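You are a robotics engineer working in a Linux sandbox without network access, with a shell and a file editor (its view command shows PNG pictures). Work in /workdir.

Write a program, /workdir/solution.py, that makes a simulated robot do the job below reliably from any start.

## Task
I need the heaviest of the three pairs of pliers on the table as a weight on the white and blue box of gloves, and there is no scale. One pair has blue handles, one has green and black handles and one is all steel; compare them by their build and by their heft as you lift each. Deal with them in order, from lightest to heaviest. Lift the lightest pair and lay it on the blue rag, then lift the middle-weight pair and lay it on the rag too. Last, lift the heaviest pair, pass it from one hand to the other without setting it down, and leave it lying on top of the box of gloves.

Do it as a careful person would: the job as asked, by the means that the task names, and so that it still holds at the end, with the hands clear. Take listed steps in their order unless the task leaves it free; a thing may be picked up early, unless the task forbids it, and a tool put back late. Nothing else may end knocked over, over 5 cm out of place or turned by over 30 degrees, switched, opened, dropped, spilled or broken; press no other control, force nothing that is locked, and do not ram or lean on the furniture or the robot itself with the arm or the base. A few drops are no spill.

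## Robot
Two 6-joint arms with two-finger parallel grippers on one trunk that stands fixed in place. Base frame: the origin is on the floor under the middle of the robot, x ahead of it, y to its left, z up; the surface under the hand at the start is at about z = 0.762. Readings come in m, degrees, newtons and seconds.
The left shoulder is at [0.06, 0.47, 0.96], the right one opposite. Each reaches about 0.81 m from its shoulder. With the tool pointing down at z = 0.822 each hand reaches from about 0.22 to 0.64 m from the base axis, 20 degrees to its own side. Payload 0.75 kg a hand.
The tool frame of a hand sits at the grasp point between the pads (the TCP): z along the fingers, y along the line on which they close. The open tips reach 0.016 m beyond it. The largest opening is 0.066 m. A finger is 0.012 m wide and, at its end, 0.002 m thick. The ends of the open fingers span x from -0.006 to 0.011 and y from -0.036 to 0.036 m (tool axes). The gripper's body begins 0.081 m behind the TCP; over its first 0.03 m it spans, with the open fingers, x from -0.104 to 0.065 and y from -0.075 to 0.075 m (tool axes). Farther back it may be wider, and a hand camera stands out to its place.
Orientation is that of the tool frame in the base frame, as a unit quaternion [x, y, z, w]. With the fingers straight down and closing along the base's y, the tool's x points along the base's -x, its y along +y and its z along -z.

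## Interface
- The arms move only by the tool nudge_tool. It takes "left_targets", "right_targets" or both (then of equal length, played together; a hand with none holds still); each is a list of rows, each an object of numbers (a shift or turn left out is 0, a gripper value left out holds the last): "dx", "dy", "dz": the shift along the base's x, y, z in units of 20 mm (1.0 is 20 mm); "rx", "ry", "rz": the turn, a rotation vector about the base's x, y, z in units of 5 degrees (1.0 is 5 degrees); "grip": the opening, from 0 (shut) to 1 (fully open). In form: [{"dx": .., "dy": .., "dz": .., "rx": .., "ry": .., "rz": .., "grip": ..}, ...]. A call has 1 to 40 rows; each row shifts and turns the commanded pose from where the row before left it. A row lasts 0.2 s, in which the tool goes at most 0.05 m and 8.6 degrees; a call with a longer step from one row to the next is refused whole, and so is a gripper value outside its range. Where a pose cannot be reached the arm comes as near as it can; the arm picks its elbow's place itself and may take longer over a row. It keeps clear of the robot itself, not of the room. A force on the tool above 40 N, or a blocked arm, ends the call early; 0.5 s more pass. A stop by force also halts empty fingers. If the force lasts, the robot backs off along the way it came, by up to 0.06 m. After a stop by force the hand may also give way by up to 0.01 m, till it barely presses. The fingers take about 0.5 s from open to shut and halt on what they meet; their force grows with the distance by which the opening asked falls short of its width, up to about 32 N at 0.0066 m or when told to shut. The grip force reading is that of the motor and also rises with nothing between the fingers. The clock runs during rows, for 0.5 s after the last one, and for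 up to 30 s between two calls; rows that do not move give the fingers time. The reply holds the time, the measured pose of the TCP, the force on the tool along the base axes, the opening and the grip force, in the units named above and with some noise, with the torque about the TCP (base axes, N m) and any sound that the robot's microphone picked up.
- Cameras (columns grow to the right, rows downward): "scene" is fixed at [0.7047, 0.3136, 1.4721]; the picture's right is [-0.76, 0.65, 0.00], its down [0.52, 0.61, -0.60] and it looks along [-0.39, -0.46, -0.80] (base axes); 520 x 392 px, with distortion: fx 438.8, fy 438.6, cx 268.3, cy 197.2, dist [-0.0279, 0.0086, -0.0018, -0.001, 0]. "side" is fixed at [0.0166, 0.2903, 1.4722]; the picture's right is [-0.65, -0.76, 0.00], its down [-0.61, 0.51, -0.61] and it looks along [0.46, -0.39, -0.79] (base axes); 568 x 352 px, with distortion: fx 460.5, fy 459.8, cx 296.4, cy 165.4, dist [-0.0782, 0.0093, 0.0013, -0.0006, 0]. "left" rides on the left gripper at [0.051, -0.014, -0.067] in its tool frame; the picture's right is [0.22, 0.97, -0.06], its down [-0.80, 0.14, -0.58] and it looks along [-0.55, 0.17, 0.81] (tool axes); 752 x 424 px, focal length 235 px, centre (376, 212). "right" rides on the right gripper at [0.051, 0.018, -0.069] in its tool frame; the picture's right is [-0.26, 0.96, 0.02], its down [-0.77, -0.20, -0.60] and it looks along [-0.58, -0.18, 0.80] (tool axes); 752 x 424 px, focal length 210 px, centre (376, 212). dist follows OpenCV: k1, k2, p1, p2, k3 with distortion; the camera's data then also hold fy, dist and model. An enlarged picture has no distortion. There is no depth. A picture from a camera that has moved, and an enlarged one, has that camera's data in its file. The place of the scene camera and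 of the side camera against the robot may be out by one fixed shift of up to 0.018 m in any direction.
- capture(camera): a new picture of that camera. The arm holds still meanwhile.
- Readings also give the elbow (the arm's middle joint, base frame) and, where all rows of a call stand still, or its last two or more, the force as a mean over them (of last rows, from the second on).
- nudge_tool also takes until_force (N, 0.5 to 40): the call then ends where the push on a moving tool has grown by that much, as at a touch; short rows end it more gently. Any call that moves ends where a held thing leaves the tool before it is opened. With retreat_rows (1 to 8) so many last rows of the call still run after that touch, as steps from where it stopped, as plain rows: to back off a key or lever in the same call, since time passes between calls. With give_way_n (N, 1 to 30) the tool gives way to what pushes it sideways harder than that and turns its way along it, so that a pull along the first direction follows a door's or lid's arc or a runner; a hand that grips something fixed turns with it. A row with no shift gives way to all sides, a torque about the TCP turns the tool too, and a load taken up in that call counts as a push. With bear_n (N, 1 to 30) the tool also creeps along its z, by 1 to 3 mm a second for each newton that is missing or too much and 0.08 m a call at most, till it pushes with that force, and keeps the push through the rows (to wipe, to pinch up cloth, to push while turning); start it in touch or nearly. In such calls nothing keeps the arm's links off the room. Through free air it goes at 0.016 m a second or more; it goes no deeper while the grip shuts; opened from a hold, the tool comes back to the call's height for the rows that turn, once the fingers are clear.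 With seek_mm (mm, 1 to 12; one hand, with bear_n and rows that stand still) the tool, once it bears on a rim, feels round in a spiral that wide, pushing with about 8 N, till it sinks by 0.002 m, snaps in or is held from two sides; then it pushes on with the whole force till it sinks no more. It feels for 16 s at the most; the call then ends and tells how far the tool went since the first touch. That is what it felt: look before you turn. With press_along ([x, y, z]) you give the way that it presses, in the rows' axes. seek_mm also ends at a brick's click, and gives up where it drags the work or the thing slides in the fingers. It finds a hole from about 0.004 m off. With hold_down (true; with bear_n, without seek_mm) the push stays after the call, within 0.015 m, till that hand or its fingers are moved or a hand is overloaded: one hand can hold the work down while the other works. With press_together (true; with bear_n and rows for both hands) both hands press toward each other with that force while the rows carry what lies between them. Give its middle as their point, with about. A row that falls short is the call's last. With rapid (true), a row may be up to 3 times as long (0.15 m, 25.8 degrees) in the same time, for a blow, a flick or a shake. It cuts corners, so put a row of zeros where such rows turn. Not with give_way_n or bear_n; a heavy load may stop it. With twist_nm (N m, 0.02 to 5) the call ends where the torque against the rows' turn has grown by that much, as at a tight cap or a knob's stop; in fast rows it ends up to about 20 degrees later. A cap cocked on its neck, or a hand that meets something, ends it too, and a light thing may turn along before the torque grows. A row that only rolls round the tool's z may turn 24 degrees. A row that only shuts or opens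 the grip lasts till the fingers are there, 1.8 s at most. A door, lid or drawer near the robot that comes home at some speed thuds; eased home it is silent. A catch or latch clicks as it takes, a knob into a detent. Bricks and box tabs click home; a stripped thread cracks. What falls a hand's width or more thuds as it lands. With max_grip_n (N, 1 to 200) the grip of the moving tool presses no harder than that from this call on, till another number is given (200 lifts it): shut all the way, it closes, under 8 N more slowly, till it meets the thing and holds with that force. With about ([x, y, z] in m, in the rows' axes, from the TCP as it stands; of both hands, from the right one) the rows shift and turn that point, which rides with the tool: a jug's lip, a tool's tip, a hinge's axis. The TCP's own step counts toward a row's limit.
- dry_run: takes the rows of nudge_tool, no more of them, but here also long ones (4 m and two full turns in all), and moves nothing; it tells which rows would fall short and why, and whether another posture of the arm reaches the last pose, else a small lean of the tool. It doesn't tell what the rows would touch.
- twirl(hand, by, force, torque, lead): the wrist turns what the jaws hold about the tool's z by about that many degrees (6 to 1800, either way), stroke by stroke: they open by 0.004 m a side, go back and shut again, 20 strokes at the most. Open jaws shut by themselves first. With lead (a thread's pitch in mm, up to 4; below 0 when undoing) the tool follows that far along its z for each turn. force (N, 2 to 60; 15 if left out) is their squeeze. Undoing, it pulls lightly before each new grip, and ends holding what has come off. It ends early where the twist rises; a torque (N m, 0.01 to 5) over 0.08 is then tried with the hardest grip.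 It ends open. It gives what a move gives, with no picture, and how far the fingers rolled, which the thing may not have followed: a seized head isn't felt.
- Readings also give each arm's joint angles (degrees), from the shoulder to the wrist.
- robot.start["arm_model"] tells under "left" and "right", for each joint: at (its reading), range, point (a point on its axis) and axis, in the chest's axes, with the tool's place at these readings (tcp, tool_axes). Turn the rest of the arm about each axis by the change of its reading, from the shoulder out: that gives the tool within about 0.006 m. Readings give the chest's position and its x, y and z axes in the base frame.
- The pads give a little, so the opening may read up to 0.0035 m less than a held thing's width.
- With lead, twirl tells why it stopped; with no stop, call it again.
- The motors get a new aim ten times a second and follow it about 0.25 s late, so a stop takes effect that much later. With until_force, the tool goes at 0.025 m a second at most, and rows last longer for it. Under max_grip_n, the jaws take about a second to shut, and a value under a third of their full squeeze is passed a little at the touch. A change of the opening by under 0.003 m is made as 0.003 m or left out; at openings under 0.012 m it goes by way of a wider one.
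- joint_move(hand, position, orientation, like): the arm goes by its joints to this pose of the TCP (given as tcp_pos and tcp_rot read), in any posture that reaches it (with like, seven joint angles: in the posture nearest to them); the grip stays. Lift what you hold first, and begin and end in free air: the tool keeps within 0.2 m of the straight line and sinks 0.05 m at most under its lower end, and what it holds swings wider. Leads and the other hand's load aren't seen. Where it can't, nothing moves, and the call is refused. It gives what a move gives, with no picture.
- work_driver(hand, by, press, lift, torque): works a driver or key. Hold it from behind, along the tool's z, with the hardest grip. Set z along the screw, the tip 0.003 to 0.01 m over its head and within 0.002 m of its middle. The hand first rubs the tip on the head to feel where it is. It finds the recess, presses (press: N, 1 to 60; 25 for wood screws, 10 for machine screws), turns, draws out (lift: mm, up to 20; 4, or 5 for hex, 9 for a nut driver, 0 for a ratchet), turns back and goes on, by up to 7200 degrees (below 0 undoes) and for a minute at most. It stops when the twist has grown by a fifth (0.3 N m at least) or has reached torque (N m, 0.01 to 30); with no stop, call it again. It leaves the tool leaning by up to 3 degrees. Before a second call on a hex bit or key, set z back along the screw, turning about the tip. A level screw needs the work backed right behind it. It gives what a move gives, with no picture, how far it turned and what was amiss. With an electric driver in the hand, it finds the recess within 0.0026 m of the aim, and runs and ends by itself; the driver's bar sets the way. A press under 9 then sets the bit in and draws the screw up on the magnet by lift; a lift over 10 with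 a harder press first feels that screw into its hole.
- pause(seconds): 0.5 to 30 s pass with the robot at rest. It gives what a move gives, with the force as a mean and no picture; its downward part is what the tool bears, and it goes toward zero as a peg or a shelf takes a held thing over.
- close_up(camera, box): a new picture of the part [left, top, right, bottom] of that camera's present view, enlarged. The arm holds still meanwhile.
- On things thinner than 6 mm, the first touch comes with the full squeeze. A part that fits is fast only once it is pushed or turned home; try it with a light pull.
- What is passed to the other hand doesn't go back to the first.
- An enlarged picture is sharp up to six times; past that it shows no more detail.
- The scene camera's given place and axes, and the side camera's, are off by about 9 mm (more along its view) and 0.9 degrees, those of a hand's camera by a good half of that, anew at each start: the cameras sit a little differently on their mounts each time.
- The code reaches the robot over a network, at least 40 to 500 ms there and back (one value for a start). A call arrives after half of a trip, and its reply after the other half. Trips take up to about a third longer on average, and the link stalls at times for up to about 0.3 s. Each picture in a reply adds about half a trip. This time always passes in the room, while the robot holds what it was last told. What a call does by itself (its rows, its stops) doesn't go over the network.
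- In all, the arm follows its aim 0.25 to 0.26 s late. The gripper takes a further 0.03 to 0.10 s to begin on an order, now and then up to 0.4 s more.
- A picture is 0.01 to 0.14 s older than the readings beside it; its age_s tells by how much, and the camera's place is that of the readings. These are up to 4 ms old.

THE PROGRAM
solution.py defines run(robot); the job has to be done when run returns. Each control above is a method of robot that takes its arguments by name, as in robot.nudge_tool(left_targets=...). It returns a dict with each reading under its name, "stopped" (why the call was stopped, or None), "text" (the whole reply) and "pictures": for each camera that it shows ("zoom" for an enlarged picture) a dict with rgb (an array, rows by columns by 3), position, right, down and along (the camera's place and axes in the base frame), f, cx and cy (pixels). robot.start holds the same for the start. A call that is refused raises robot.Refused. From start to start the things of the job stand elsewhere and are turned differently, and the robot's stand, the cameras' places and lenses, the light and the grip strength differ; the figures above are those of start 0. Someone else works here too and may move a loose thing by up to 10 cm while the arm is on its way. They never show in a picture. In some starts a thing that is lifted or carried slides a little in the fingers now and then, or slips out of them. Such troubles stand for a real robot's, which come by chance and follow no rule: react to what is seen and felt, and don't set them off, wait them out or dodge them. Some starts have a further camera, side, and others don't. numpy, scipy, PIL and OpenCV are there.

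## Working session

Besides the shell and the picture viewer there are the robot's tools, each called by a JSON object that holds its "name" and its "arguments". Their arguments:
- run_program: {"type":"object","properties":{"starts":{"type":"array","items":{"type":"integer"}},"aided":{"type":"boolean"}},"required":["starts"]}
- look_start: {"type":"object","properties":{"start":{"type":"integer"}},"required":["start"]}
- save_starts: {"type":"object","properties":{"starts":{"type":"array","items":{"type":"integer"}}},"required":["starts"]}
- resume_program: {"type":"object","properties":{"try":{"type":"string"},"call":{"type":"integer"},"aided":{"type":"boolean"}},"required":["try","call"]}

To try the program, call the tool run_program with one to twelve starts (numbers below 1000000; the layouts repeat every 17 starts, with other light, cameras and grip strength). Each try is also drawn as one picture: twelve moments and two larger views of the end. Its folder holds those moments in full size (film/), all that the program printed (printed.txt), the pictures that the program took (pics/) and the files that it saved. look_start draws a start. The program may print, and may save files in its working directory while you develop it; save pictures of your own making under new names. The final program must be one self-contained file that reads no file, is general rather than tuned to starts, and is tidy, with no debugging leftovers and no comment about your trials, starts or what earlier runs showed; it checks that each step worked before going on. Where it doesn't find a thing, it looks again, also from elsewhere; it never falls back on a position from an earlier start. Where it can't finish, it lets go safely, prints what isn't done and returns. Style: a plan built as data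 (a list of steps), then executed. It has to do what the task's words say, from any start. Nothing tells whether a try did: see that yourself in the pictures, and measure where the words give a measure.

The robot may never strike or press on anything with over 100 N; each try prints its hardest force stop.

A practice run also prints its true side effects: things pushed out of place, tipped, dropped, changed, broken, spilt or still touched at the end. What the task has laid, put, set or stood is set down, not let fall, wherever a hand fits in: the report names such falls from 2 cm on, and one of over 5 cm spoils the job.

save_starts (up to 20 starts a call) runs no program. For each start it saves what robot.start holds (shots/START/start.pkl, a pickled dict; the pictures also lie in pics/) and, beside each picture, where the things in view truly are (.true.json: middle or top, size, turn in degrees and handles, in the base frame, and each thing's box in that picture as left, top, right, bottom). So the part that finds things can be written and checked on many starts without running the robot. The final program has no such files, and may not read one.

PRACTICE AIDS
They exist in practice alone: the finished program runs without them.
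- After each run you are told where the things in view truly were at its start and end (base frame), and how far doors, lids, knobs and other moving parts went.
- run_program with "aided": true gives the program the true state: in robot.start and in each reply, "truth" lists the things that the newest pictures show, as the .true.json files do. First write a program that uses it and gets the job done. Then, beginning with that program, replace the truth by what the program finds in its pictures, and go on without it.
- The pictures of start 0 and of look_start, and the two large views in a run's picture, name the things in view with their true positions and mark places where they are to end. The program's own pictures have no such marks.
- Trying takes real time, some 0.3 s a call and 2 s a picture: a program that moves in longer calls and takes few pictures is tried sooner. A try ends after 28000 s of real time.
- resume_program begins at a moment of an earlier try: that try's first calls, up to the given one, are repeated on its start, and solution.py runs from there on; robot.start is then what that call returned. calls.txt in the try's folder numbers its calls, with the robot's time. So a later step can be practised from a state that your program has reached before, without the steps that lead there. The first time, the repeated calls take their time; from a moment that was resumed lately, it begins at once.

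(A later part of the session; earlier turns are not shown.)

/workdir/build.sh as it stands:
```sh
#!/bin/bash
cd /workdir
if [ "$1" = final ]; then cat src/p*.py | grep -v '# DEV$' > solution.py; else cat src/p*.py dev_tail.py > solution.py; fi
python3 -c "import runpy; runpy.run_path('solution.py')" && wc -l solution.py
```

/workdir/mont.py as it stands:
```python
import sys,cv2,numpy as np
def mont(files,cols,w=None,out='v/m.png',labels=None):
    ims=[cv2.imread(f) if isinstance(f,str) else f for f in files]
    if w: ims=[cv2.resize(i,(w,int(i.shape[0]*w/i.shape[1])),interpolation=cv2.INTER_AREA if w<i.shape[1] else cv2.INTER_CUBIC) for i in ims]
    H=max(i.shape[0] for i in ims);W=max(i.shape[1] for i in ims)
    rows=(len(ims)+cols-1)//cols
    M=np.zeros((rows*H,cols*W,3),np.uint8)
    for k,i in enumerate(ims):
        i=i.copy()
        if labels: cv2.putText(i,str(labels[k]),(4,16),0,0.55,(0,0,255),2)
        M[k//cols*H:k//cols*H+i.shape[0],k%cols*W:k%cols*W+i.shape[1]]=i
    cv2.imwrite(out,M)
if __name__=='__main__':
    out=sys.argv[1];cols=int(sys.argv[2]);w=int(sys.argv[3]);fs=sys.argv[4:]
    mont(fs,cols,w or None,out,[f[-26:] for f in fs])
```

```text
start 111: the program ran to its end; ended at 455 s after 235 calls; force stops 0; side effects: none; picture: runs/017_start111/film.png
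truly, at the start (base frame, m): small blue pliers middle [0.392, 0.038, 0.759], turned 76.0 degrees; blue rag middle [0.408, 0.185, 0.759], its own corners [[0.315, 0.252, 0.759], [0.34, 0.096, 0.759], [0.495, 0.119, 0.762], [0.47, 0.274, 0.759]], 100% lying open; green handled pliers middle [0.334, 0.025, 0.76], turned -109.0 degrees; multitool pliers middle [0.58, 0.104, 0.764], turned 122.0 degrees; box of nitrile gloves middle [0.501, -0.142, 0.789], turned -2.0 degrees; small blue pliers handle middle [0.384, 0.049, 0.759], turned to 0.0 degrees (shut 0.0, open 32.0); cleaner spray trigger middle [0.641, 0.264, 0.936], turned to -0.0 degrees (shut 0.0, open 20.0); cleaner spray middle [0.616, 0.245, 0.868], turned -143.0 degrees; green handled pliers handle middle [0.342, 0.013, 0.76], turned to 0.0 degrees (shut 0.0, open 32.0); multitool handle middle [0.609, 0.149, 0.764], turned to 0.0 degrees (shut 42.0, open 0.0); folded used tissue middle [0.438, -0.354, 0.76], its own corners [[0.431, -0.321, 0.758], [0.428, -0.322, 0.758], [0.428, -0.322, 0.759], [0.431, -0.322, 0.759]], 29% lying open; medium flat screwdriver bit middle [0.516, -0.304, 0.761], turned 137.0 degrees; jar lid middle [0.741, 0.13, 0.851], turned -27.0 degrees; large cross screwdriver bit middle [0.524, -0.329, 0.761], turned -172.0 degrees; bit extension middle [0.538, -0.329, 0.762], turned -85.0 degrees; waste oil jar middle [0.741, 0.13, 0.805], turned -27.0 degrees
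truly, at the end (base frame, m): small blue pliers middle [0.432, 0.193, 0.764], turned -83.0 degrees; blue rag middle [0.41, 0.186, 0.759], its own corners [[0.316, 0.251, 0.759], [0.346, 0.097, 0.759], [0.499, 0.123, 0.762], [0.471, 0.276, 0.759]], 100% lying open; green handled pliers middle [0.385, 0.188, 0.764], turned 109.0 degrees; multitool pliers middle [0.499, -0.114, 0.83], turned -148.0 degrees; box of nitrile gloves middle [0.5, -0.144, 0.789], turned -2.0 degrees; greasy tissue shred middle [0.347, -0.515, 0.76], turned -127.0 degrees; greasy tissue shred middle [0.406, -0.491, 0.761], turned -170.0 degrees; greasy tissue wad middle [0.382, -0.536, 0.761]; sandpaper strip middle [0.395, -0.514, 0.758], turned -135.0 degrees; sandpaper strip middle [0.361, -0.544, 0.758], turned -123.0 degrees; aluminium work tray middle [0.434, -0.473, 0.768], turned -87.0 degrees; greasy tissue shred middle [0.441, -0.476, 0.759], turned 166.0 degrees; greasy tissue shred middle [0.422, -0.522, 0.761], turned -168.0 degrees; red screwdriver middle [0.416, -0.564, 0.764], turned -176.0 degrees; sandpaper strip middle [0.439, -0.51, 0.758], turned -156.0 degrees; sandpaper strip middle [0.339, -0.587, 0.758], turned -99.0 degrees
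truly, parts that move: small blue pliers handle turns from 0 (shut) to 32 (open) degrees: 0 at the start, 0 to 0 on the way, 0 at the end; cleaner spray trigger turns from 0 (shut) to 20 (open) degrees: -0 at the start, -0 to -0 on the way, -0 at the end; green handled pliers handle turns from 0 (shut) to 32 (open) degrees: 0 at the start, 0 to 0 on the way, 0 at the end; multitool handle turns from 42 (shut) to 0 (open) degrees: 0 at the start, 0 to 0.1 on the way, 0 at the end; black reel crank turns from 0 (shut) to 360 (open) degrees: 0 at the start, 0 to 0 on the way, 0 at the end; black reel bail turns from 0 (shut) to 100 (open) degrees: 0 at the start, 0 to 0 on the way, 0 at the end
Done: find the things.
From lightest to heaviest by build: blue-handled pliers, green-and-black pliers, all-steel pliers
Done: compare the pliers by their build.
Heft of the blue-handled pliers: about -0.3 N, which fits their build.
Done: lift the lightest pliers.
Done: lay the lightest pliers on the rag.
Heft of the green-and-black pliers: about 3.3 N, which fits their build.
Done: lift the middle-weight pliers.
Done: lay the middle-weight pliers on the rag.
Heft of the all-steel pliers: about 4.2 N, which fits their build.
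Done: lift the heaviest pliers.
Done: pass the heaviest pliers to the other hand.
Done: lay the heaviest pliers on the box of gloves.
Done: take the hands clear and check the result.

start 112: the program ran to its end; ended at 770 s after 403 calls; force stops 0; side effects: none; picture: runs/017_start112/film.png
truly, at the start (base frame, m): small blue pliers middle [0.423, -0.232, 0.763], turned -27.0 degrees; blue rag middle [0.433, -0.113, 0.762], its own corners [[0.352, -0.031, 0.762], [0.352, -0.189, 0.762], [0.509, -0.191, 0.765], [0.509, -0.034, 0.763]], 100% lying open; green handled pliers middle [0.347, -0.278, 0.764], turned -95.0 degrees; multitool pliers middle [0.593, -0.257, 0.767], turned 75.0 degrees; box of nitrile gloves middle [0.471, -0.393, 0.792], turned 178.0 degrees; small blue pliers handle middle [0.435, -0.226, 0.763], turned to 0.0 degrees (shut 0.0, open 32.0); green handled pliers handle middle [0.357, -0.288, 0.764], turned to 0.0 degrees (shut 0.0, open 32.0); medium flat screwdriver bit middle [0.461, -0.612, 0.764], turned 128.0 degrees; folded used tissue middle [0.377, -0.649, 0.763], its own corners [[0.374, -0.615, 0.761], [0.372, -0.616, 0.762], [0.371, -0.616, 0.762], [0.374, -0.616, 0.763]], 29% lying open; large cross screwdriver bit middle [0.465, -0.638, 0.764], turned 178.0 degrees; bit extension middle [0.479, -0.64, 0.766], turned -94.0 degrees; black reel crank middle [0.604, -0.518, 0.771], turned to 0.0 degrees (shut 0.0, open 360.0); sandpaper sheet middle [0.547, -0.614, 0.759], its own corners [[0.551, -0.557, 0.759], [0.49, -0.613, 0.759], [0.542, -0.671, 0.759], [0.603, -0.616, 0.759]], 100% lying open; open reel housing middle [0.425, -0.711, 0.77], turned -122.0 degrees; black reel middle [0.661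, -0.524, 0.808], turned 50.0 degrees; gold spooled reel crank middle [0.62, -0.61, 0.771], turned to 0.0 degrees (shut 0.0, open 360.0)
truly, at the end (base frame, m): small blue pliers middle [0.405, -0.114, 0.768], turned 79.0 degrees; blue rag middle [0.425, -0.114, 0.762], its own corners [[0.348, -0.033, 0.762], [0.348, -0.191, 0.762], [0.503, -0.186, 0.765], [0.499, -0.04, 0.763]], 98% lying open; green handled pliers middle [0.456, -0.109, 0.768], turned 71.0 degrees; multitool pliers middle [0.446, -0.423, 0.833], turned 13.0 degrees; box of nitrile gloves middle [0.47, -0.395, 0.792], turned 178.0 degrees; multitool handle middle [0.457, -0.37, 0.833], turned to 0.0 degrees (shut 42.0, open 0.0); folded used tissue middle [0.377, -0.649, 0.763], its own corners [[0.374, -0.615, 0.761], [0.372, -0.616, 0.762], [0.371, -0.616, 0.762], [0.374, -0.616, 0.763]], 29% lying open; medium flat screwdriver bit middle [0.461, -0.612, 0.764], turned 128.0 degrees; large cross screwdriver bit middle [0.465, -0.638, 0.764], turned 178.0 degrees; bit extension middle [0.479, -0.64, 0.766], turned -94.0 degrees; open reel housing middle [0.425, -0.711, 0.77], turned -122.0 degrees; sandpaper sheet middle [0.547, -0.614, 0.759], its own corners [[0.551, -0.557, 0.759], [0.49, -0.613, 0.759], [0.542, -0.671, 0.759], [0.603, -0.616, 0.759]], 100% lying open; black reel crank middle [0.604, -0.518, 0.771], turned to 0.0 degrees (shut 0.0, open 360.0); greasy tissue shred middle [0.532, -0.658, 0.761], turned -9.0 degrees; aluminium work tray middle [0.353, -0.766, 0.771], turned -96.0 degrees; greasy tissue shred middle [0.36, -0.77, 0.763], turned 157.0 degrees
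truly, parts that move: small blue pliers handle turns from 0 (shut) to 32 (open) degrees: 0 at the start, 0 to 0 on the way, -0 at the end; green handled pliers handle turns from 0 (shut) to 32 (open) degrees: 0 at the start, 0 to 0 on the way, -0 at the end; black reel crank turns from 0 (shut) to 360 (open) degrees: 0 at the start, 0 to 0 on the way, 0 at the end; gold spooled reel crank turns from 0 (shut) to 360 (open) degrees: 0 at the start, 0 to 0 on the way, 0 at the end; multitool handle turns from 42 (shut) to 0 (open) degrees: 0 at the start, 0 to 4.3 on the way, 0 at the end; black reel bail turns from 0 (shut) to 100 (open) degrees: 0 at the start, 0 to 0 on the way, 0 at the end; black reel rotor turns from 0 (shut) to 360 (open) degrees: 0 at the start, 0 to 0 on the way, 0 at the end; cleaner spray trigger turns from 0 (shut) to 20 (open) degrees: -0 at the start, -0 to -0 on the way, -0 at the end
Done: find the things.
From lightest to heaviest by build: blue-handled pliers, green-and-black pliers, all-steel pliers
Done: compare the pliers by their build.
Heft of the blue-handled pliers: about 1.5 N, which fits their build.
Done: lift the lightest pliers.
Done: lay the lightest pliers on the rag.
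Heft of the green-and-black pliers: about 1.3 N, which fits their build.
Done: lift the middle-weight pliers.
Done: lay the middle-weight pliers on the rag.
Shifting the all-steel pliers on the table, to where the next hand can reach them.
While trying to lift the heaviest pliers: the all-steel pliers did not show in the expected place.
Shifting the all-steel pliers on the table, to where the next hand can reach them.
While trying to lift the heaviest pliers: the all-steel pliers did not show in the expected place.
Shifting the all-steel pliers on the table, to where the next hand can reach them.
While trying to lift the heaviest pliers: the fingers shut to 0 mm instead of 14 mm.
Shifting the all-steel pliers on the table, to where the next hand can reach them.
Heft of the all-steel pliers: about 6.0 N, which fits their build.
Done: lift the heaviest pliers.
Done: pass the heaviest pliers to the other hand.
Done: lay the heaviest pliers on the box of gloves.
Done: take the hands clear and check the result.

start 114: the program ran to its end; ended at 490 s after 241 calls; force stops 0; side effects: none; picture: runs/017_start114/film.png
truly, at the start (base frame, m): small blue pliers middle [0.469, -0.038, 0.76], turned 0.0 degrees; blue rag middle [0.44, 0.158, 0.759], its own corners [[0.354, 0.233, 0.759], [0.365, 0.076, 0.759], [0.522, 0.085, 0.762], [0.511, 0.241, 0.76]], 100% lying open; green handled pliers middle [0.47, -0.003, 0.761], turned 9.0 degrees; multitool pliers middle [0.606, 0.056, 0.764], turned 152.0 degrees; box of nitrile gloves middle [0.436, -0.194, 0.789], turned 149.0 degrees; small blue pliers handle middle [0.477, -0.027, 0.76], turned to 0.0 degrees (shut 0.0, open 32.0); green handled pliers handle middle [0.478, 0.01, 0.761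], turned to 0.0 degrees (shut 0.0, open 32.0); cleaner spray trigger middle [0.652, 0.258, 0.936], turned to -0.0 degrees (shut 0.0, open 20.0); folded used tissue middle [0.422, -0.381, 0.76], its own corners [[0.417, -0.348, 0.758], [0.414, -0.348, 0.759], [0.414, -0.349, 0.759], [0.417, -0.349, 0.76]], 29% lying open; medium flat screwdriver bit middle [0.503, -0.339, 0.761], turned 132.0 degrees; cleaner spray middle [0.65, 0.227, 0.869], turned -94.0 degrees; large cross screwdriver bit middle [0.509, -0.364, 0.761], turned -178.0 degrees; bit extension middle [0.523, -0.365, 0.763], turned -90.0 degrees; multitool handle middle [0.609, 0.109, 0.764], turned to 0.0 degrees (shut 42.0, open 0.0); sandpaper sheet middle [0.588, -0.335, 0.756], its own corners [[0.589, -0.278, 0.756], [0.531, -0.337, 0.756], [0.587, -0.392, 0.756], [0.645, -0.332, 0.756]], 100% lying open; open reel housing middle [0.474, -0.44, 0.767], turned -118.0 degrees
truly, at the end (base frame, m): small blue pliers middle [0.464, 0.16, 0.764], turned -70.0 degrees; blue rag middle [0.435, 0.162, 0.759], its own corners [[0.345, 0.234, 0.759], [0.367, 0.081, 0.759], [0.519, 0.092, 0.763], [0.5, 0.244, 0.76]], 100% lying open; green handled pliers middle [0.405, 0.16, 0.765], turned -102.0 degrees; multitool pliers middle [0.418, -0.217, 0.83], turned -13.0 degrees; box of nitrile gloves middle [0.436, -0.194, 0.789], turned 149.0 degrees; greasy tissue shred middle [0.316, -0.533, 0.761], turned -132.0 degrees; greasy tissue shred middle [0.376, -0.515, 0.761], turned -175.0 degrees; aluminium work tray middle [0.406, -0.499, 0.768], turned -92.0 degrees; sandpaper strip middle [0.363, -0.537, 0.758], turned -140.0 degrees; greasy tissue wad middle [0.348, -0.557, 0.761]; greasy tissue shred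 middle [0.413, -0.503, 0.76], turned 161.0 degrees; sandpaper strip middle [0.327, -0.564, 0.758], turned -128.0 degrees; folded used tissue middle [0.422, -0.381, 0.76], its own corners [[0.417, -0.348, 0.758], [0.414, -0.348, 0.759], [0.414, -0.349, 0.759], [0.417, -0.349, 0.76]], 29% lying open; greasy tissue shred middle [0.39, -0.547, 0.761], turned -174.0 degrees; red screwdriver middle [0.38, -0.588, 0.764], turned 179.0 degrees; sandpaper strip middle [0.408, -0.537, 0.758], turned -161.0 degrees
truly, parts that move: small blue pliers handle turns from 0 (shut) to 32 (open) degrees: 0 at the start, 0 to 0 on the way, 0 at the end; green handled pliers handle turns from 0 (shut) to 32 (open) degrees: 0 at the start, 0 to 0 on the way, -0 at the end; cleaner spray trigger turns from 0 (shut) to 20 (open) degrees: -0 at the start, -0 to -0 on the way, -0 at the end; multitool handle turns from 42 (shut) to 0 (open) degrees: 0 at the start, 0 to 0.4 on the way, 0.4 at the end; black reel crank turns from 0 (shut) to 360 (open) degrees: 0 at the start, 0 to 0 on the way, 0 at the end; black reel bail turns from 0 (shut) to 100 (open) degrees: 0 at the start, 0 to 0 on the way, 0 at the end
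Done: find the things.
From lightest to heaviest by build: blue-handled pliers, green-and-black pliers, all-steel pliers
Done: compare the pliers by their build.
Heft of the blue-handled pliers: about 1.8 N, which fits their build.
Done: lift the lightest pliers.
Done: lay the lightest pliers on the rag.
Heft of the green-and-black pliers: about 1.0 N, which fits their build.
Done: lift the middle-weight pliers.
Done: lay the middle-weight pliers on the rag.
Heft of the all-steel pliers: about 4.2 N, which fits their build.
Done: lift the heaviest pliers.
Done: pass the heaviest pliers to the other hand.
Done: lay the heaviest pliers on the box of gloves.
Done: take the hands clear and check the result.

start 115: the program ran to its end; ended at 375 s after 233 calls; force stops 0; side effects: none; picture: runs/017_start115/film.png
truly, at the start (base frame, m): small blue pliers middle [0.463, 0.265, 0.765], turned -147.0 degrees; blue rag middle [0.42, 0.381, 0.764], its own corners [[0.328, 0.45, 0.764], [0.351, 0.295, 0.764], [0.506, 0.314, 0.767], [0.485, 0.469, 0.764]], 100% lying open; green handled pliers middle [0.359, 0.225, 0.766], turned 109.0 degrees; multitool pliers middle [0.582, 0.303, 0.769], turned 37.0 degrees; box of nitrile gloves middle [0.525, 0.027, 0.794], turned 23.0 degrees; green handled pliers handle middle [0.345, 0.23, 0.766], turned to 0.0 degrees (shut 0.0, open 32.0); small blue pliers handle middle [0.461, 0.251, 0.765], turned to 0.0 degrees (shut 0.0, open 32.0); folded used tissue middle [0.439, -0.157, 0.765], its own corners [[0.432, -0.125, 0.763], [0.429, -0.125, 0.764], [0.429, -0.126, 0.764], [0.432, -0.125, 0.765]], 29% lying open; cleaner spray middle [0.599, 0.463, 0.873], turned -142.0 degrees; cleaner spray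 trigger middle [0.624, 0.482, 0.941], turned to -0.0 degrees (shut 0.0, open 20.0); medium flat screwdriver bit middle [0.518, -0.11, 0.766], turned 136.0 degrees; large cross screwdriver bit middle [0.525, -0.134, 0.766], turned -174.0 degrees; bit extension middle [0.54, -0.135, 0.767], turned -86.0 degrees; open reel housing middle [0.495, -0.212, 0.772], turned -114.0 degrees; multitool handle middle [0.629, 0.277, 0.769], turned to 0.0 degrees (shut 42.0, open 0.0); aluminium work tray middle [0.432, -0.277, 0.773], turned -88.0 degrees
truly, at the end (base frame, m): small blue pliers middle [0.388, 0.377, 0.769], turned -63.0 degrees; blue rag middle [0.42, 0.382, 0.764], its own corners [[0.33, 0.449, 0.764], [0.351, 0.299, 0.764], [0.501, 0.314, 0.766], [0.486, 0.467, 0.764]], 98% lying open; green handled pliers middle [0.456, 0.388, 0.77], turned 96.0 degrees; multitool pliers middle [0.48, 0.023, 0.835], turned -71.0 degrees; box of nitrile gloves middle [0.523, 0.025, 0.794], turned 24.0 degrees; sandpaper strip middle [0.334, -0.431, 0.763], turned -62.0 degrees; sandpaper strip middle [0.336, -0.424, 0.763], turned -57.0 degrees; sandpaper strip middle [0.325, -0.408, 0.764], turned -52.0 degrees; sandpaper strip middle [0.345, -0.426, 0.763], turned -117.0 degrees; sandpaper strip middle [0.331, -0.4, 0.764], turned -59.0 degrees; sandpaper strip middle [0.347, -0.412, 0.764], turned -161.0 degrees; sandpaper strip middle [0.351, -0.401, 0.763], turned -99.0 degrees; sandpaper strip middle [0.335, -0.388, 0.763], turned -100.0 degrees; small blue pliers handle middle [0.402, 0.373, 0.769], turned to -0.0 degrees (shut 0.0, open 32.0); sandpaper strip middle [0.351, -0.384, 0.764], turned -52.0 degrees; sandpaper strip middle [0.361, -0.39, 0.763], turned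 -162.0 degrees
truly, parts that move: green handled pliers handle turns from 0 (shut) to 32 (open) degrees: 0 at the start, 0 to 0 on the way, -0 at the end; small blue pliers handle turns from 0 (shut) to 32 (open) degrees: 0 at the start, 0 to 0 on the way, -0 at the end; cleaner spray trigger turns from 0 (shut) to 20 (open) degrees: -0 at the start, -0 to -0 on the way, -0 at the end; multitool handle turns from 42 (shut) to 0 (open) degrees: 0 at the start, 0 to 42 on the way, 42 at the end; black reel crank turns from 0 (shut) to 360 (open) degrees: 0 at the start, 0 to 0 on the way, 0 at the end
Done: find the things.
From lightest to heaviest by build: blue-handled pliers, green-and-black pliers, all-steel pliers
Done: compare the pliers by their build.
Heft of the blue-handled pliers: about 0.6 N, which fits their build.
Done: lift the lightest pliers.
Done: lay the lightest pliers on the rag.
Heft of the green-and-black pliers: about 1.6 N, which fits their build.
Done: lift the middle-weight pliers.
Done: lay the middle-weight pliers on the rag.
Heft of the all-steel pliers: about 2.0 N, which fits their build.
Done: lift the heaviest pliers.
Done: pass the heaviest pliers to the other hand.
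Done: lay the heaviest pliers on the box of gloves.
Done: take the hands clear and check the result.

start 116: the program ran to its end; ended at 430 s after 271 calls; force stops 0; side effects: none; picture: runs/017_start116/film.png
truly, at the start (base frame, m): small blue pliers middle [0.423, 0.009, 0.766], turned -93.0 degrees; blue rag middle [0.407, 0.173, 0.765], its own corners [[0.324, 0.252, 0.765], [0.329, 0.094, 0.765], [0.485, 0.097, 0.768], [0.481, 0.254, 0.765]], 100% lying open; green handled pliers middle [0.317, 0.021, 0.766], turned -12.0 degrees; multitool pliers middle [0.561, 0.085, 0.77], turned -92.0 degrees; box of nitrile gloves middle [0.39, -0.145, 0.795], turned -3.0 degrees; small blue pliers handle middle [0.433, 0.0, 0.766], turned to 0.0 degrees (shut 0.0, open 32.0); green handled pliers handle middle [0.328, 0.03, 0.766], turned to 0.0 degrees (shut 0.0, open 32.0); medium flat screwdriver bit middle [0.451, -0.326, 0.767], turned 130.0 degrees; large cross screwdriver bit middle [0.456, -0.351, 0.767], turned -180.0 degrees; bit extension middle [0.47, -0.353, 0.768], turned -92.0 degrees; folded used tissue middle [0.368, -0.365, 0.766], its own corners [[0.364, -0.332, 0.764], [0.362, -0.332, 0.764], [0.361, -0.332, 0.765], [0.364, -0.332, 0.765]], 29% lying open; multitool handle middle [0.511, 0.064, 0.77], turned to 0.0 degrees (shut 42.0, open 0.0); sandpaper sheet middle [0.536, -0.325, 0.762], its own corners [[0.54, -0.268, 0.762], [0.479, -0.325, 0.762], [0.533, -0.382, 0.762], [0.593, -0.324, 0.762]], 100% lying open; black reel crank middle [0.59, -0.281, 0.773], turned to 0.0 degrees (shut 0.0, open 360.0); cleaner spray trigger middle [0.683, 0.216, 0.942], turned to -0.0 degrees (shut 0.0, open 20.0); open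 reel housing middle [0.418, -0.425, 0.772], turned -120.0 degrees
truly, at the end (base frame, m): small blue pliers middle [0.432, 0.172, 0.77], turned 106.0 degrees; blue rag middle [0.405, 0.173, 0.765], its own corners [[0.324, 0.251, 0.765], [0.327, 0.094, 0.765], [0.482, 0.1, 0.768], [0.48, 0.252, 0.765]], 100% lying open; green handled pliers middle [0.372, 0.168, 0.771], turned -82.0 degrees; multitool pliers middle [0.394, -0.125, 0.836], turned -161.0 degrees; box of nitrile gloves middle [0.39, -0.145, 0.795], turned -3.0 degrees; greasy tissue shred middle [0.318, -0.497, 0.767], turned -177.0 degrees; aluminium work tray middle [0.348, -0.482, 0.774], turned -94.0 degrees; greasy tissue shred middle [0.355, -0.487, 0.765], turned 159.0 degrees; greasy tissue shred middle [0.257, -0.513, 0.767], turned -134.0 degrees; sandpaper strip middle [0.304, -0.519, 0.764], turned -142.0 degrees; cover screw middle [0.366, -0.48, 0.765], turned -165.0 degrees; greasy tissue shred middle [0.33, -0.529, 0.767], turned -176.0 degrees; greasy tissue wad middle [0.288, -0.538, 0.767]; cover screw middle [0.377, -0.475, 0.765], turned 160.0 degrees; sandpaper strip middle [0.349, -0.52, 0.764], turned -163.0 degrees; sandpaper strip middle [0.266, -0.544, 0.764], turned -130.0 degrees
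truly, parts that move: small blue pliers handle turns from 0 (shut) to 32 (open) degrees: 0 at the start, 0 to 0 on the way, 0 at the end; green handled pliers handle turns from 0 (shut) to 32 (open) degrees: 0 at the start, 0 to 0 on the way, 0 at the end; multitool handle turns from 42 (shut) to 0 (open) degrees: 0 at the start, 0 to 1.6 on the way, 1.6 at the end; black reel crank turns from 0 (shut) to 360 (open) degrees: 0 at the start, 0 to 0 on the way, 0 at the end; cleaner spray trigger turns from 0 (shut) to 20 (open) degrees: -0 at the start, -0 to -0 on the way, -0 at the end; black reel bail turns from 0 (shut) to 100 (open) degrees: 0 at the start, 0 to 0 on the way, 0 at the end; black reel rotor turns from 0 (shut) to 360 (open) degrees: 0 at the start, 0 to 0 on the way, 0 at the end
Done: find the things.
From lightest to heaviest by build: blue-handled pliers, green-and-black pliers, all-steel pliers
Done: compare the pliers by their build.
While trying to lift the lightest pliers: the pliers slipped out of the left hand.
Heft of the blue-handled pliers: about 0.7 N, which fits their build.
Done: lift the lightest pliers.
Done: lay the lightest pliers on the rag.
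Heft of the green-and-black pliers: about 3.6 N, which fits their build.
Done: lift the middle-weight pliers.
Done: lay the middle-weight pliers on the rag.
Heft of the all-steel pliers: about 3.8 N, which fits their build.
Done: lift the heaviest pliers.
Done: pass the heaviest pliers to the other hand.
Done: lay the heaviest pliers on the box of gloves.
Done: take the hands clear and check the result.

start 117: the program ran to its end; ended at 405 s after 229 calls; force stops 0; side effects: none; picture: runs/017_start117/film.png
truly, at the start (base frame, m): small blue pliers middle [0.422, 0.034, 0.761], turned -95.0 degrees; blue rag middle [0.39, 0.182, 0.76], its own corners [[0.305, 0.259, 0.76], [0.314, 0.102, 0.76], [0.47, 0.108, 0.763], [0.462, 0.265, 0.76]], 100% lying open; green handled pliers middle [0.345, 0.007, 0.762], turned -42.0 degrees; multitool pliers middle [0.545, 0.062, 0.765], turned -180.0 degrees; box of nitrile gloves middle [0.436, -0.167, 0.79], turned 139.0 degrees; medium flat screwdriver bit middle [0.446, -0.315, 0.762], turned 131.0 degrees; green handled pliers handle middle [0.359, 0.01, 0.762], turned to 0.0 degrees (shut 0.0, open 32.0); large cross screwdriver bit middle [0.452, -0.34, 0.762], turned -178.0 degrees; folded used tissue middle [0.364, -0.356, 0.761], its own corners [[0.36, -0.323, 0.759], [0.357, -0.323, 0.76], [0.357, -0.324, 0.76], [0.36, -0.324, 0.761]], 29% lying open; bit extension middle [0.466, -0.342, 0.763], turned -91.0 degrees; small blue pliers handle middle [0.431, 0.024, 0.761], turned to 0.0 degrees (shut 0.0, open 32.0); sandpaper sheet middle [0.532, -0.312, 0.757], its own corners [[0.533, -0.255, 0.757], [0.475, -0.314, 0.757], [0.53, -0.369, 0.757], [0.589, -0.31, 0.757]], 100%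 lying open; black reel crank middle [0.595, -0.206, 0.768], turned to 0.0 degrees (shut 0.0, open 360.0); multitool handle middle [0.522, 0.11, 0.765], turned to 0.0 degrees (shut 42.0, open 0.0); greasy tissue shred middle [0.52, -0.357, 0.759], turned -6.0 degrees; open reel housing middle [0.416, -0.416, 0.768], turned -119.0 degrees
truly, at the end (base frame, m): small blue pliers middle [0.423, 0.183, 0.765], turned 98.0 degrees; blue rag middle [0.391, 0.184, 0.76], its own corners [[0.305, 0.258, 0.76], [0.317, 0.107, 0.76], [0.469, 0.111, 0.763], [0.462, 0.265, 0.76]], 100% lying open; green handled pliers middle [0.357, 0.178, 0.766], turned -93.0 degrees; multitool pliers middle [0.461, -0.153, 0.831], turned 156.0 degrees; box of nitrile gloves middle [0.436, -0.167, 0.79], turned 139.0 degrees; aluminium work tray middle [0.347, -0.474, 0.769], turned -93.0 degrees; greasy tissue shred middle [0.317, -0.49, 0.762], turned -176.0 degrees; greasy tissue shred middle [0.354, -0.478, 0.761], turned 160.0 degrees; sandpaper strip middle [0.304, -0.512, 0.759], turned -141.0 degrees; greasy tissue shred middle [0.33, -0.522, 0.762], turned -174.0 degrees; sandpaper strip middle [0.349, -0.511, 0.759], turned -162.0 degrees; greasy tissue shred middle [0.257, -0.507, 0.762], turned -133.0 degrees; greasy tissue wad middle [0.289, -0.531, 0.762]; spool shaft middle [0.363, -0.522, 0.761], turned -143.0 degrees; sandpaper strip middle [0.4, -0.473, 0.759], turned 161.0 degrees; folded used tissue middle [0.364, -0.356, 0.761], its own corners [[0.36, -0.323, 0.759], [0.357, -0.323, 0.76], [0.357, -0.324, 0.76], [0.36, -0.324, 0.761]], 29% lying open
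truly, parts that move: green handled pliers handle turns from 0 (shut) to 32 (open) degrees: 0 at the start, 0 to 0 on the way, -0 at the end; small blue pliers handle turns from 0 (shut) to 32 (open) degrees: 0 at the start, 0 to 0 on the way, -0 at the end; black reel crank turns from 0 (shut) to 360 (open) degrees: 0 at the start, 0 to 0 on the way, 0 at the end; multitool handle turns from 42 (shut) to 0 (open) degrees: 0 at the start, 0 to 0.4 on the way, 0.1 at the end; cleaner spray trigger turns from 0 (shut) to 20 (open) degrees: -0 at the start, -0 to -0 on the way, -0 at the end; black reel drag knob turns from 0 (shut) to 270 (open) degrees: 90 at the start, 90 to 90 on the way, 90 at the end; black reel bail turns from 0 (shut) to 100 (open) degrees: 0 at the start, 0 to 0 on the way, 0 at the end; black reel spool turns from 0 (shut) to 360 (open) degrees: -0 at the start, -0 to -0 on the way, -0 at the end
Done: find the things.
From lightest to heaviest by build: blue-handled pliers, green-and-black pliers, all-steel pliers
Done: compare the pliers by their build.
Heft of the blue-handled pliers: about 0.9 N, which fits their build.
Done: lift the lightest pliers.
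Done: lay the lightest pliers on the rag.
Heft of the green-and-black pliers: about 2.0 N, which fits their build.
Done: lift the middle-weight pliers.
Done: lay the middle-weight pliers on the rag.
Heft of the all-steel pliers: about 3.1 N, which fits their build.
Done: lift the heaviest pliers.
Done: pass the heaviest pliers to the other hand.
Done: lay the heaviest pliers on the box of gloves.
Done: take the hands clear and check the result.

start 118: the program ran to its end; ended at 415 s after 240 calls; force stops 0; side effects: none; picture: runs/017_start118/film.png
truly, at the start (base frame, m): small blue pliers middle [0.318, 0.136, 0.761], turned -168.0 degrees; blue rag middle [0.371, 0.265, 0.76], its own corners [[0.275, 0.327, 0.76], [0.309, 0.173, 0.761], [0.462, 0.204, 0.763], [0.429, 0.358, 0.761]], 100% lying open; green handled pliers middle [0.311, 0.073, 0.762], turned -29.0 degrees; multitool pliers middle [0.485, 0.135, 0.765], turned -3.0 degrees; box of nitrile gloves middle [0.402, -0.064, 0.79], turned 1.0 degrees; cleaner spray trigger middle [0.616, 0.364, 0.938], turned to -0.0 degrees (shut 0.0, open 20.0); green handled pliers handle middle [0.324, 0.079, 0.762], turned to 0.0 degrees (shut 0.0, open 32.0); cleaner spray middle [0.605, 0.336, 0.87], turned -112.0 degrees; small blue pliers handle middle [0.311, 0.124, 0.761], turned to 0.0 degrees (shut 0.0, open 32.0); multitool handle middle [0.505, 0.085, 0.765], turned to 0.0 degrees (shut 42.0, open 0.0); jar lid middle [0.707, 0.225, 0.853], turned -118.0 degrees; folded used tissue middle [0.432, -0.271, 0.762], its own corners [[0.422, -0.239, 0.76], [0.419, -0.239, 0.76], [0.419, -0.24, 0.76], [0.422, -0.239, 0.761]], 29% lying open; oil bottle cap middle [0.755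, 0.351, 0.855], turned -101.0 degrees; waste oil jar middle [0.707, 0.225, 0.806], turned -118.0 degrees; large cross screwdriver bit middle [0.515, -0.241, 0.763], turned -169.0 degrees; bit extension middle [0.53, -0.24, 0.764], turned -82.0 degrees
truly, at the end (base frame, m): small blue pliers middle [0.396, 0.274, 0.766], turned -91.0 degrees; blue rag middle [0.371, 0.265, 0.761], its own corners [[0.277, 0.327, 0.76], [0.311, 0.174, 0.761], [0.461, 0.205, 0.764], [0.431, 0.353, 0.761]], 100% lying open; green handled pliers middle [0.349, 0.262, 0.766], turned 101.0 degrees; multitool pliers middle [0.388, -0.077, 0.831], turned 18.0 degrees; box of nitrile gloves middle [0.402, -0.063, 0.79], turned 1.0 degrees; greasy tissue shred middle [0.349, -0.437, 0.762], turned -124.0 degrees; sandpaper strip middle [0.364, -0.466, 0.76], turned -120.0 degrees; greasy tissue wad middle [0.385, -0.456, 0.762]; red screwdriver middle [0.421, -0.482, 0.766], turned -172.0 degrees; sandpaper strip middle [0.345, -0.509, 0.76], turned -96.0 degrees; sandpaper strip middle [0.361, -0.503, 0.76], turned -48.0 degrees; sandpaper strip middle [0.342, -0.521, 0.76], turned -55.0 degrees; sandpaper strip middle [0.337, -0.529, 0.76], turned -48.0 degrees; sandpaper strip middle [0.397, -0.434, 0.76], turned -131.0 degrees; sandpaper strip middle [0.362, -0.52, 0.76], turned -95.0 degrees; sandpaper strip middle [0.359, -0.532, 0.76], turned -157.0 degrees
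truly, parts that move: cleaner spray trigger turns from 0 (shut) to 20 (open) degrees: -0 at the start, -0 to -0 on the way, -0 at the end; green handled pliers handle turns from 0 (shut) to 32 (open) degrees: 0 at the start, 0 to 0 on the way, -0 at the end; small blue pliers handle turns from 0 (shut) to 32 (open) degrees: 0 at the start, 0 to 0 on the way, -0 at the end; multitool handle turns from 42 (shut) to 0 (open) degrees: 0 at the start, 0 to 42 on the way, 42 at the end; black reel crank turns from 0 (shut) to 360 (open) degrees: 0 at the start, 0 to 0 on the way, 0 at the end
Done: find the things.
From lightest to heaviest by build: blue-handled pliers, green-and-black pliers, all-steel pliers
Done: compare the pliers by their build.
Heft of the blue-handled pliers: about 0.1 N, which fits their build.
Done: lift the lightest pliers.
Done: lay the lightest pliers on the rag.
Heft of the green-and-black pliers: about 1.4 N, which fits their build.
Done: lift the middle-weight pliers.
Done: lay the middle-weight pliers on the rag.
Heft of the all-steel pliers: about 3.4 N, which fits their build.
Done: lift the heaviest pliers.
Done: pass the heaviest pliers to the other hand.
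Done: lay the heaviest pliers on the box of gloves.
Done: take the hands clear and check the result.
```

View /workdir/runs/017_start112/film.png

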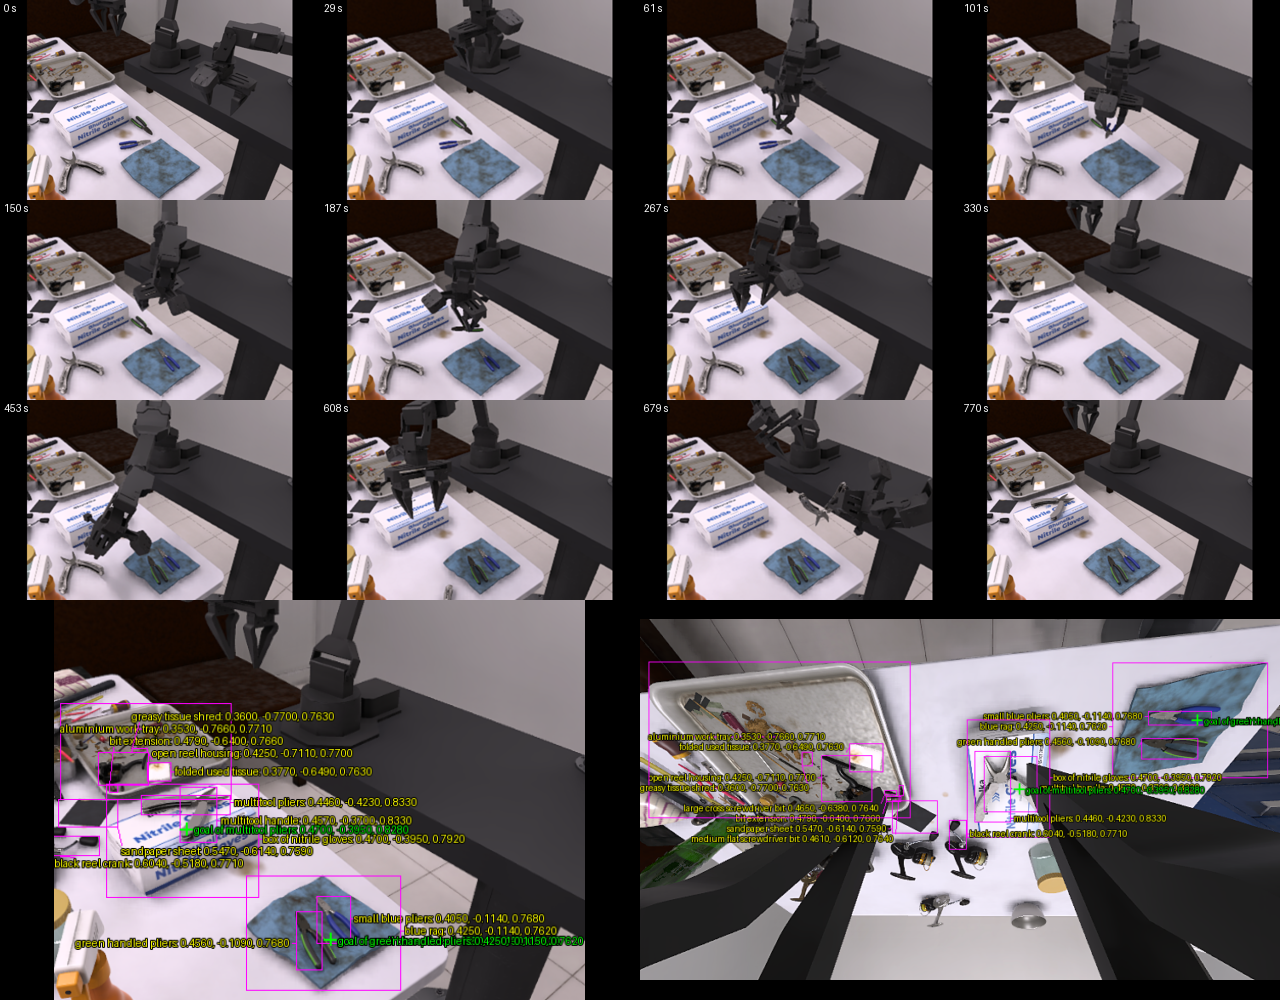

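```bash
cd /workdir; cp -r src v/src_017; ./build.sh
```

```text
2074 solution.py
```

{"name": "run_program", "arguments": {"starts": [112,116]}}

```text
start 112: the program ran to its end; ended at 510 s after 293 calls; force stops 0; side effects: none; picture: runs/018_start112/film.png
truly, at the start (base frame, m): small blue pliers middle [0.423, -0.232, 0.763], turned -27.0 degrees; blue rag middle [0.433, -0.113, 0.762], its own corners [[0.352, -0.031, 0.762], [0.352, -0.189, 0.762], [0.509, -0.191, 0.765], [0.509, -0.034, 0.763]], 100% lying open; green handled pliers middle [0.347, -0.278, 0.764], turned -95.0 degrees; multitool pliers middle [0.593, -0.257, 0.767], turned 75.0 degrees; box of nitrile gloves middle [0.471, -0.393, 0.792], turned 178.0 degrees; small blue pliers handle middle [0.435, -0.226, 0.763], turned to 0.0 degrees (shut 0.0, open 32.0); green handled pliers handle middle [0.357, -0.288, 0.764], turned to 0.0 degrees (shut 0.0, open 32.0); medium flat screwdriver bit middle [0.461, -0.612, 0.764], turned 128.0 degrees; folded used tissue middle [0.377, -0.649, 0.763], its own corners [[0.374, -0.615, 0.761], [0.372, -0.616, 0.762], [0.371, -0.616, 0.762], [0.374, -0.616, 0.763]], 29% lying open; large cross screwdriver bit middle [0.465, -0.638, 0.764], turned 178.0 degrees; bit extension middle [0.479, -0.64, 0.766], turned -94.0 degrees; black reel crank middle [0.604, -0.518, 0.771], turned to 0.0 degrees (shut 0.0, open 360.0); sandpaper sheet middle [0.547, -0.614, 0.759], its own corners [[0.551, -0.557, 0.759], [0.49, -0.613, 0.759], [0.542, -0.671, 0.759], [0.603, -0.616, 0.759]], 100% lying open; open reel housing middle [0.425, -0.711, 0.77], turned -122.0 degrees; black reel middle [0.661, -0.524, 0.808], turned 50.0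 degrees; gold spooled reel crank middle [0.62, -0.61, 0.771], turned to 0.0 degrees (shut 0.0, open 360.0)
truly, at the end (base frame, m): small blue pliers middle [0.407, -0.113, 0.767], turned 82.0 degrees; blue rag middle [0.429, -0.113, 0.762], its own corners [[0.35, -0.031, 0.762], [0.35, -0.188, 0.762], [0.505, -0.19, 0.765], [0.504, -0.039, 0.762]], 100% lying open; green handled pliers middle [0.46, -0.11, 0.768], turned 82.0 degrees; multitool pliers middle [0.482, -0.366, 0.833], turned -164.0 degrees; box of nitrile gloves middle [0.471, -0.393, 0.792], turned 178.0 degrees; multitool handle middle [0.473, -0.419, 0.833], turned to 0.0 degrees (shut 42.0, open 0.0); folded used tissue middle [0.377, -0.649, 0.763], its own corners [[0.374, -0.615, 0.761], [0.372, -0.616, 0.762], [0.371, -0.616, 0.762], [0.374, -0.616, 0.763]], 29% lying open; medium flat screwdriver bit middle [0.461, -0.612, 0.764], turned 128.0 degrees; large cross screwdriver bit middle [0.465, -0.638, 0.764], turned 178.0 degrees; bit extension middle [0.479, -0.64, 0.766], turned -94.0 degrees; open reel housing middle [0.425, -0.711, 0.77], turned -122.0 degrees; black reel crank middle [0.604, -0.518, 0.771], turned to 0.0 degrees (shut 0.0, open 360.0); sandpaper sheet middle [0.547, -0.614, 0.759], its own corners [[0.551, -0.557, 0.759], [0.49, -0.613, 0.759], [0.542, -0.671, 0.759], [0.603, -0.616, 0.759]], 100% lying open; greasy tissue shred middle [0.532, -0.658, 0.761], turned -9.0 degrees; small blue pliers handle middle [0.397, -0.102, 0.767], turned to -0.0 degrees (shut 0.0, open 32.0); aluminium work tray middle [0.353, -0.766, 0.771], turned -96.0 degrees
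truly, parts that move: small blue pliers handle turns from 0 (shut) to 32 (open) degrees: 0 at the start, 0 to 0 on the way, -0 at the end; green handled pliers handle turns from 0 (shut) to 32 (open) degrees: 0 at the start, 0 to 0 on the way, 0 at the end; black reel crank turns from 0 (shut) to 360 (open) degrees: 0 at the start, 0 to 0 on the way, 0 at the end; gold spooled reel crank turns from 0 (shut) to 360 (open) degrees: 0 at the start, 0 to 0 on the way, 0 at the end; multitool handle turns from 42 (shut) to 0 (open) degrees: 0 at the start, 0 to 5.1 on the way, 0 at the end; black reel bail turns from 0 (shut) to 100 (open) degrees: 0 at the start, 0 to 0 on the way, 0 at the end; black reel rotor turns from 0 (shut) to 360 (open) degrees: 0 at the start, 0 to 0 on the way, 0 at the end; cleaner spray trigger turns from 0 (shut) to 20 (open) degrees: -0 at the start, -0 to -0 on the way, -0 at the end

start 116: the program ran to its end; ended at 363 s after 227 calls; force stops 0; side effects: none; picture: runs/018_start116/film.png
truly, at the start (base frame, m): small blue pliers middle [0.423, 0.009, 0.766], turned -93.0 degrees; blue rag middle [0.407, 0.173, 0.765], its own corners [[0.324, 0.252, 0.765], [0.329, 0.094, 0.765], [0.485, 0.097, 0.768], [0.481, 0.254, 0.765]], 100% lying open; green handled pliers middle [0.317, 0.021, 0.766], turned -12.0 degrees; multitool pliers middle [0.561, 0.085, 0.77], turned -92.0 degrees; box of nitrile gloves middle [0.39, -0.145, 0.795], turned -3.0 degrees; small blue pliers handle middle [0.433, 0.0, 0.766], turned to 0.0 degrees (shut 0.0, open 32.0); green handled pliers handle middle [0.328, 0.03, 0.766], turned to 0.0 degrees (shut 0.0, open 32.0); medium flat screwdriver bit middle [0.451,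 -0.326, 0.767], turned 130.0 degrees; large cross screwdriver bit middle [0.456, -0.351, 0.767], turned -180.0 degrees; bit extension middle [0.47, -0.353, 0.768], turned -92.0 degrees; folded used tissue middle [0.368, -0.365, 0.766], its own corners [[0.364, -0.332, 0.764], [0.362, -0.332, 0.764], [0.361, -0.332, 0.765], [0.364, -0.332, 0.765]], 29% lying open; multitool handle middle [0.511, 0.064, 0.77], turned to 0.0 degrees (shut 42.0, open 0.0); sandpaper sheet middle [0.536, -0.325, 0.762], its own corners [[0.54, -0.268, 0.762], [0.479, -0.325, 0.762], [0.533, -0.382, 0.762], [0.593, -0.324, 0.762]], 100% lying open; black reel crank middle [0.59, -0.281, 0.773], turned to 0.0 degrees (shut 0.0, open 360.0); cleaner spray trigger middle [0.683, 0.216, 0.942], turned to -0.0 degrees (shut 0.0, open 20.0); open reel housing middle [0.418, -0.425, 0.772], turned -120.0 degrees
truly, at the end (base frame, m): small blue pliers middle [0.431, 0.175, 0.77], turned -109.0 degrees; blue rag middle [0.408, 0.174, 0.765], its own corners [[0.322, 0.25, 0.765], [0.335, 0.094, 0.765], [0.491, 0.103, 0.768], [0.479, 0.253, 0.765]], 100% lying open; green handled pliers middle [0.381, 0.18, 0.771], turned 88.0 degrees; multitool pliers middle [0.394, -0.122, 0.836], turned -163.0 degrees; box of nitrile gloves middle [0.39, -0.145, 0.795], turned -3.0 degrees; greasy tissue shred middle [0.318, -0.497, 0.767], turned -177.0 degrees; aluminium work tray middle [0.348, -0.482, 0.774], turned -94.0 degrees; greasy tissue shred middle [0.355, -0.487, 0.765], turned 159.0 degrees; greasy tissue shred middle [0.257, -0.513, 0.767], turned -134.0 degrees; sandpaper strip middle [0.304, -0.519, 0.764], turned -142.0 degrees; cover screw middle [0.366, -0.48, 0.765], turned -165.0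 degrees; greasy tissue shred middle [0.33, -0.529, 0.767], turned -176.0 degrees; greasy tissue wad middle [0.288, -0.538, 0.767]; cover screw middle [0.377, -0.475, 0.765], turned 160.0 degrees; sandpaper strip middle [0.349, -0.52, 0.764], turned -163.0 degrees; sandpaper strip middle [0.266, -0.544, 0.764], turned -130.0 degrees
truly, parts that move: small blue pliers handle turns from 0 (shut) to 32 (open) degrees: 0 at the start, 0 to 0 on the way, 0 at the end; green handled pliers handle turns from 0 (shut) to 32 (open) degrees: 0 at the start, 0 to 0 on the way, -0 at the end; multitool handle turns from 42 (shut) to 0 (open) degrees: 0 at the start, 0 to 0.1 on the way, 0.1 at the end; black reel crank turns from 0 (shut) to 360 (open) degrees: 0 at the start, 0 to 0 on the way, 0 at the end; cleaner spray trigger turns from 0 (shut) to 20 (open) degrees: -0 at the start, -0 to -0 on the way, -0 at the end; black reel bail turns from 0 (shut) to 100 (open) degrees: 0 at the start, 0 to 0 on the way, 0 at the end; black reel rotor turns from 0 (shut) to 360 (open) degrees: 0 at the start, 0 to 0 on the way, 0 at the end
```

```bash
cd /workdir && cp v/sol_017.py solution.py; ls runs/017_start112/pics/*.png | xargs -n1 basename | sed 's/.png//' | awk -F_ '$1>165 && $1<340' | tr '\n' ' '; echo; ls runs/017_start116/pics/*.png | xargs -n1 basename | sed 's/.png//' | awk -F_ '$1>35 && $1<125' | tr '\n' ' '; cat runs/017_start112/pics/$(ls runs/017_start112/pics | grep right.json | tail -1) | head -c 700
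```

```text
169_right 174_scene 175_side 179_left 186_right 195_right 199_zoom 205_scene 206_side 210_left 218_right 227_right 230_zoom 236_scene 237_side 241_left 248_right 258_right 260_right 280_zoom 286_scene 287_side 291_left 297_right 308_right 310_right 329_right 334_right 
036_zoom 037_scene 038_side 039_zoom 052_left 054_left 074_zoom 075_zoom 087_left 089_left 110_left 116_left 120_left 124_left {"position": [0.4484, -0.4043, 0.9898], "right": [0.7045, 0.7001, -0.1166], "down": [0.6601, -0.5861, 0.4698], "along": [0.2606, -0.4079, -0.875], "f": 229.9, "cx": 376.0, "cy": 212.0, "age_s": 0.023}
```

```bash
cd /workdir && python3 -c "
import cv2
from mont import mont
fs=['112/pics/195_right','112/pics/227_right','112/pics/258_right','112/pics/260_right','112/pics/280_zoom','112/pics/310_right','116/pics/054_left','116/pics/074_zoom','116/pics/089_left']
mont([cv2.resize(cv2.imread('runs/017_start'+f+'.png'),(752,424)) for f in fs],3,560,'v/m.png',fs)"
```

```text
(no output)
```

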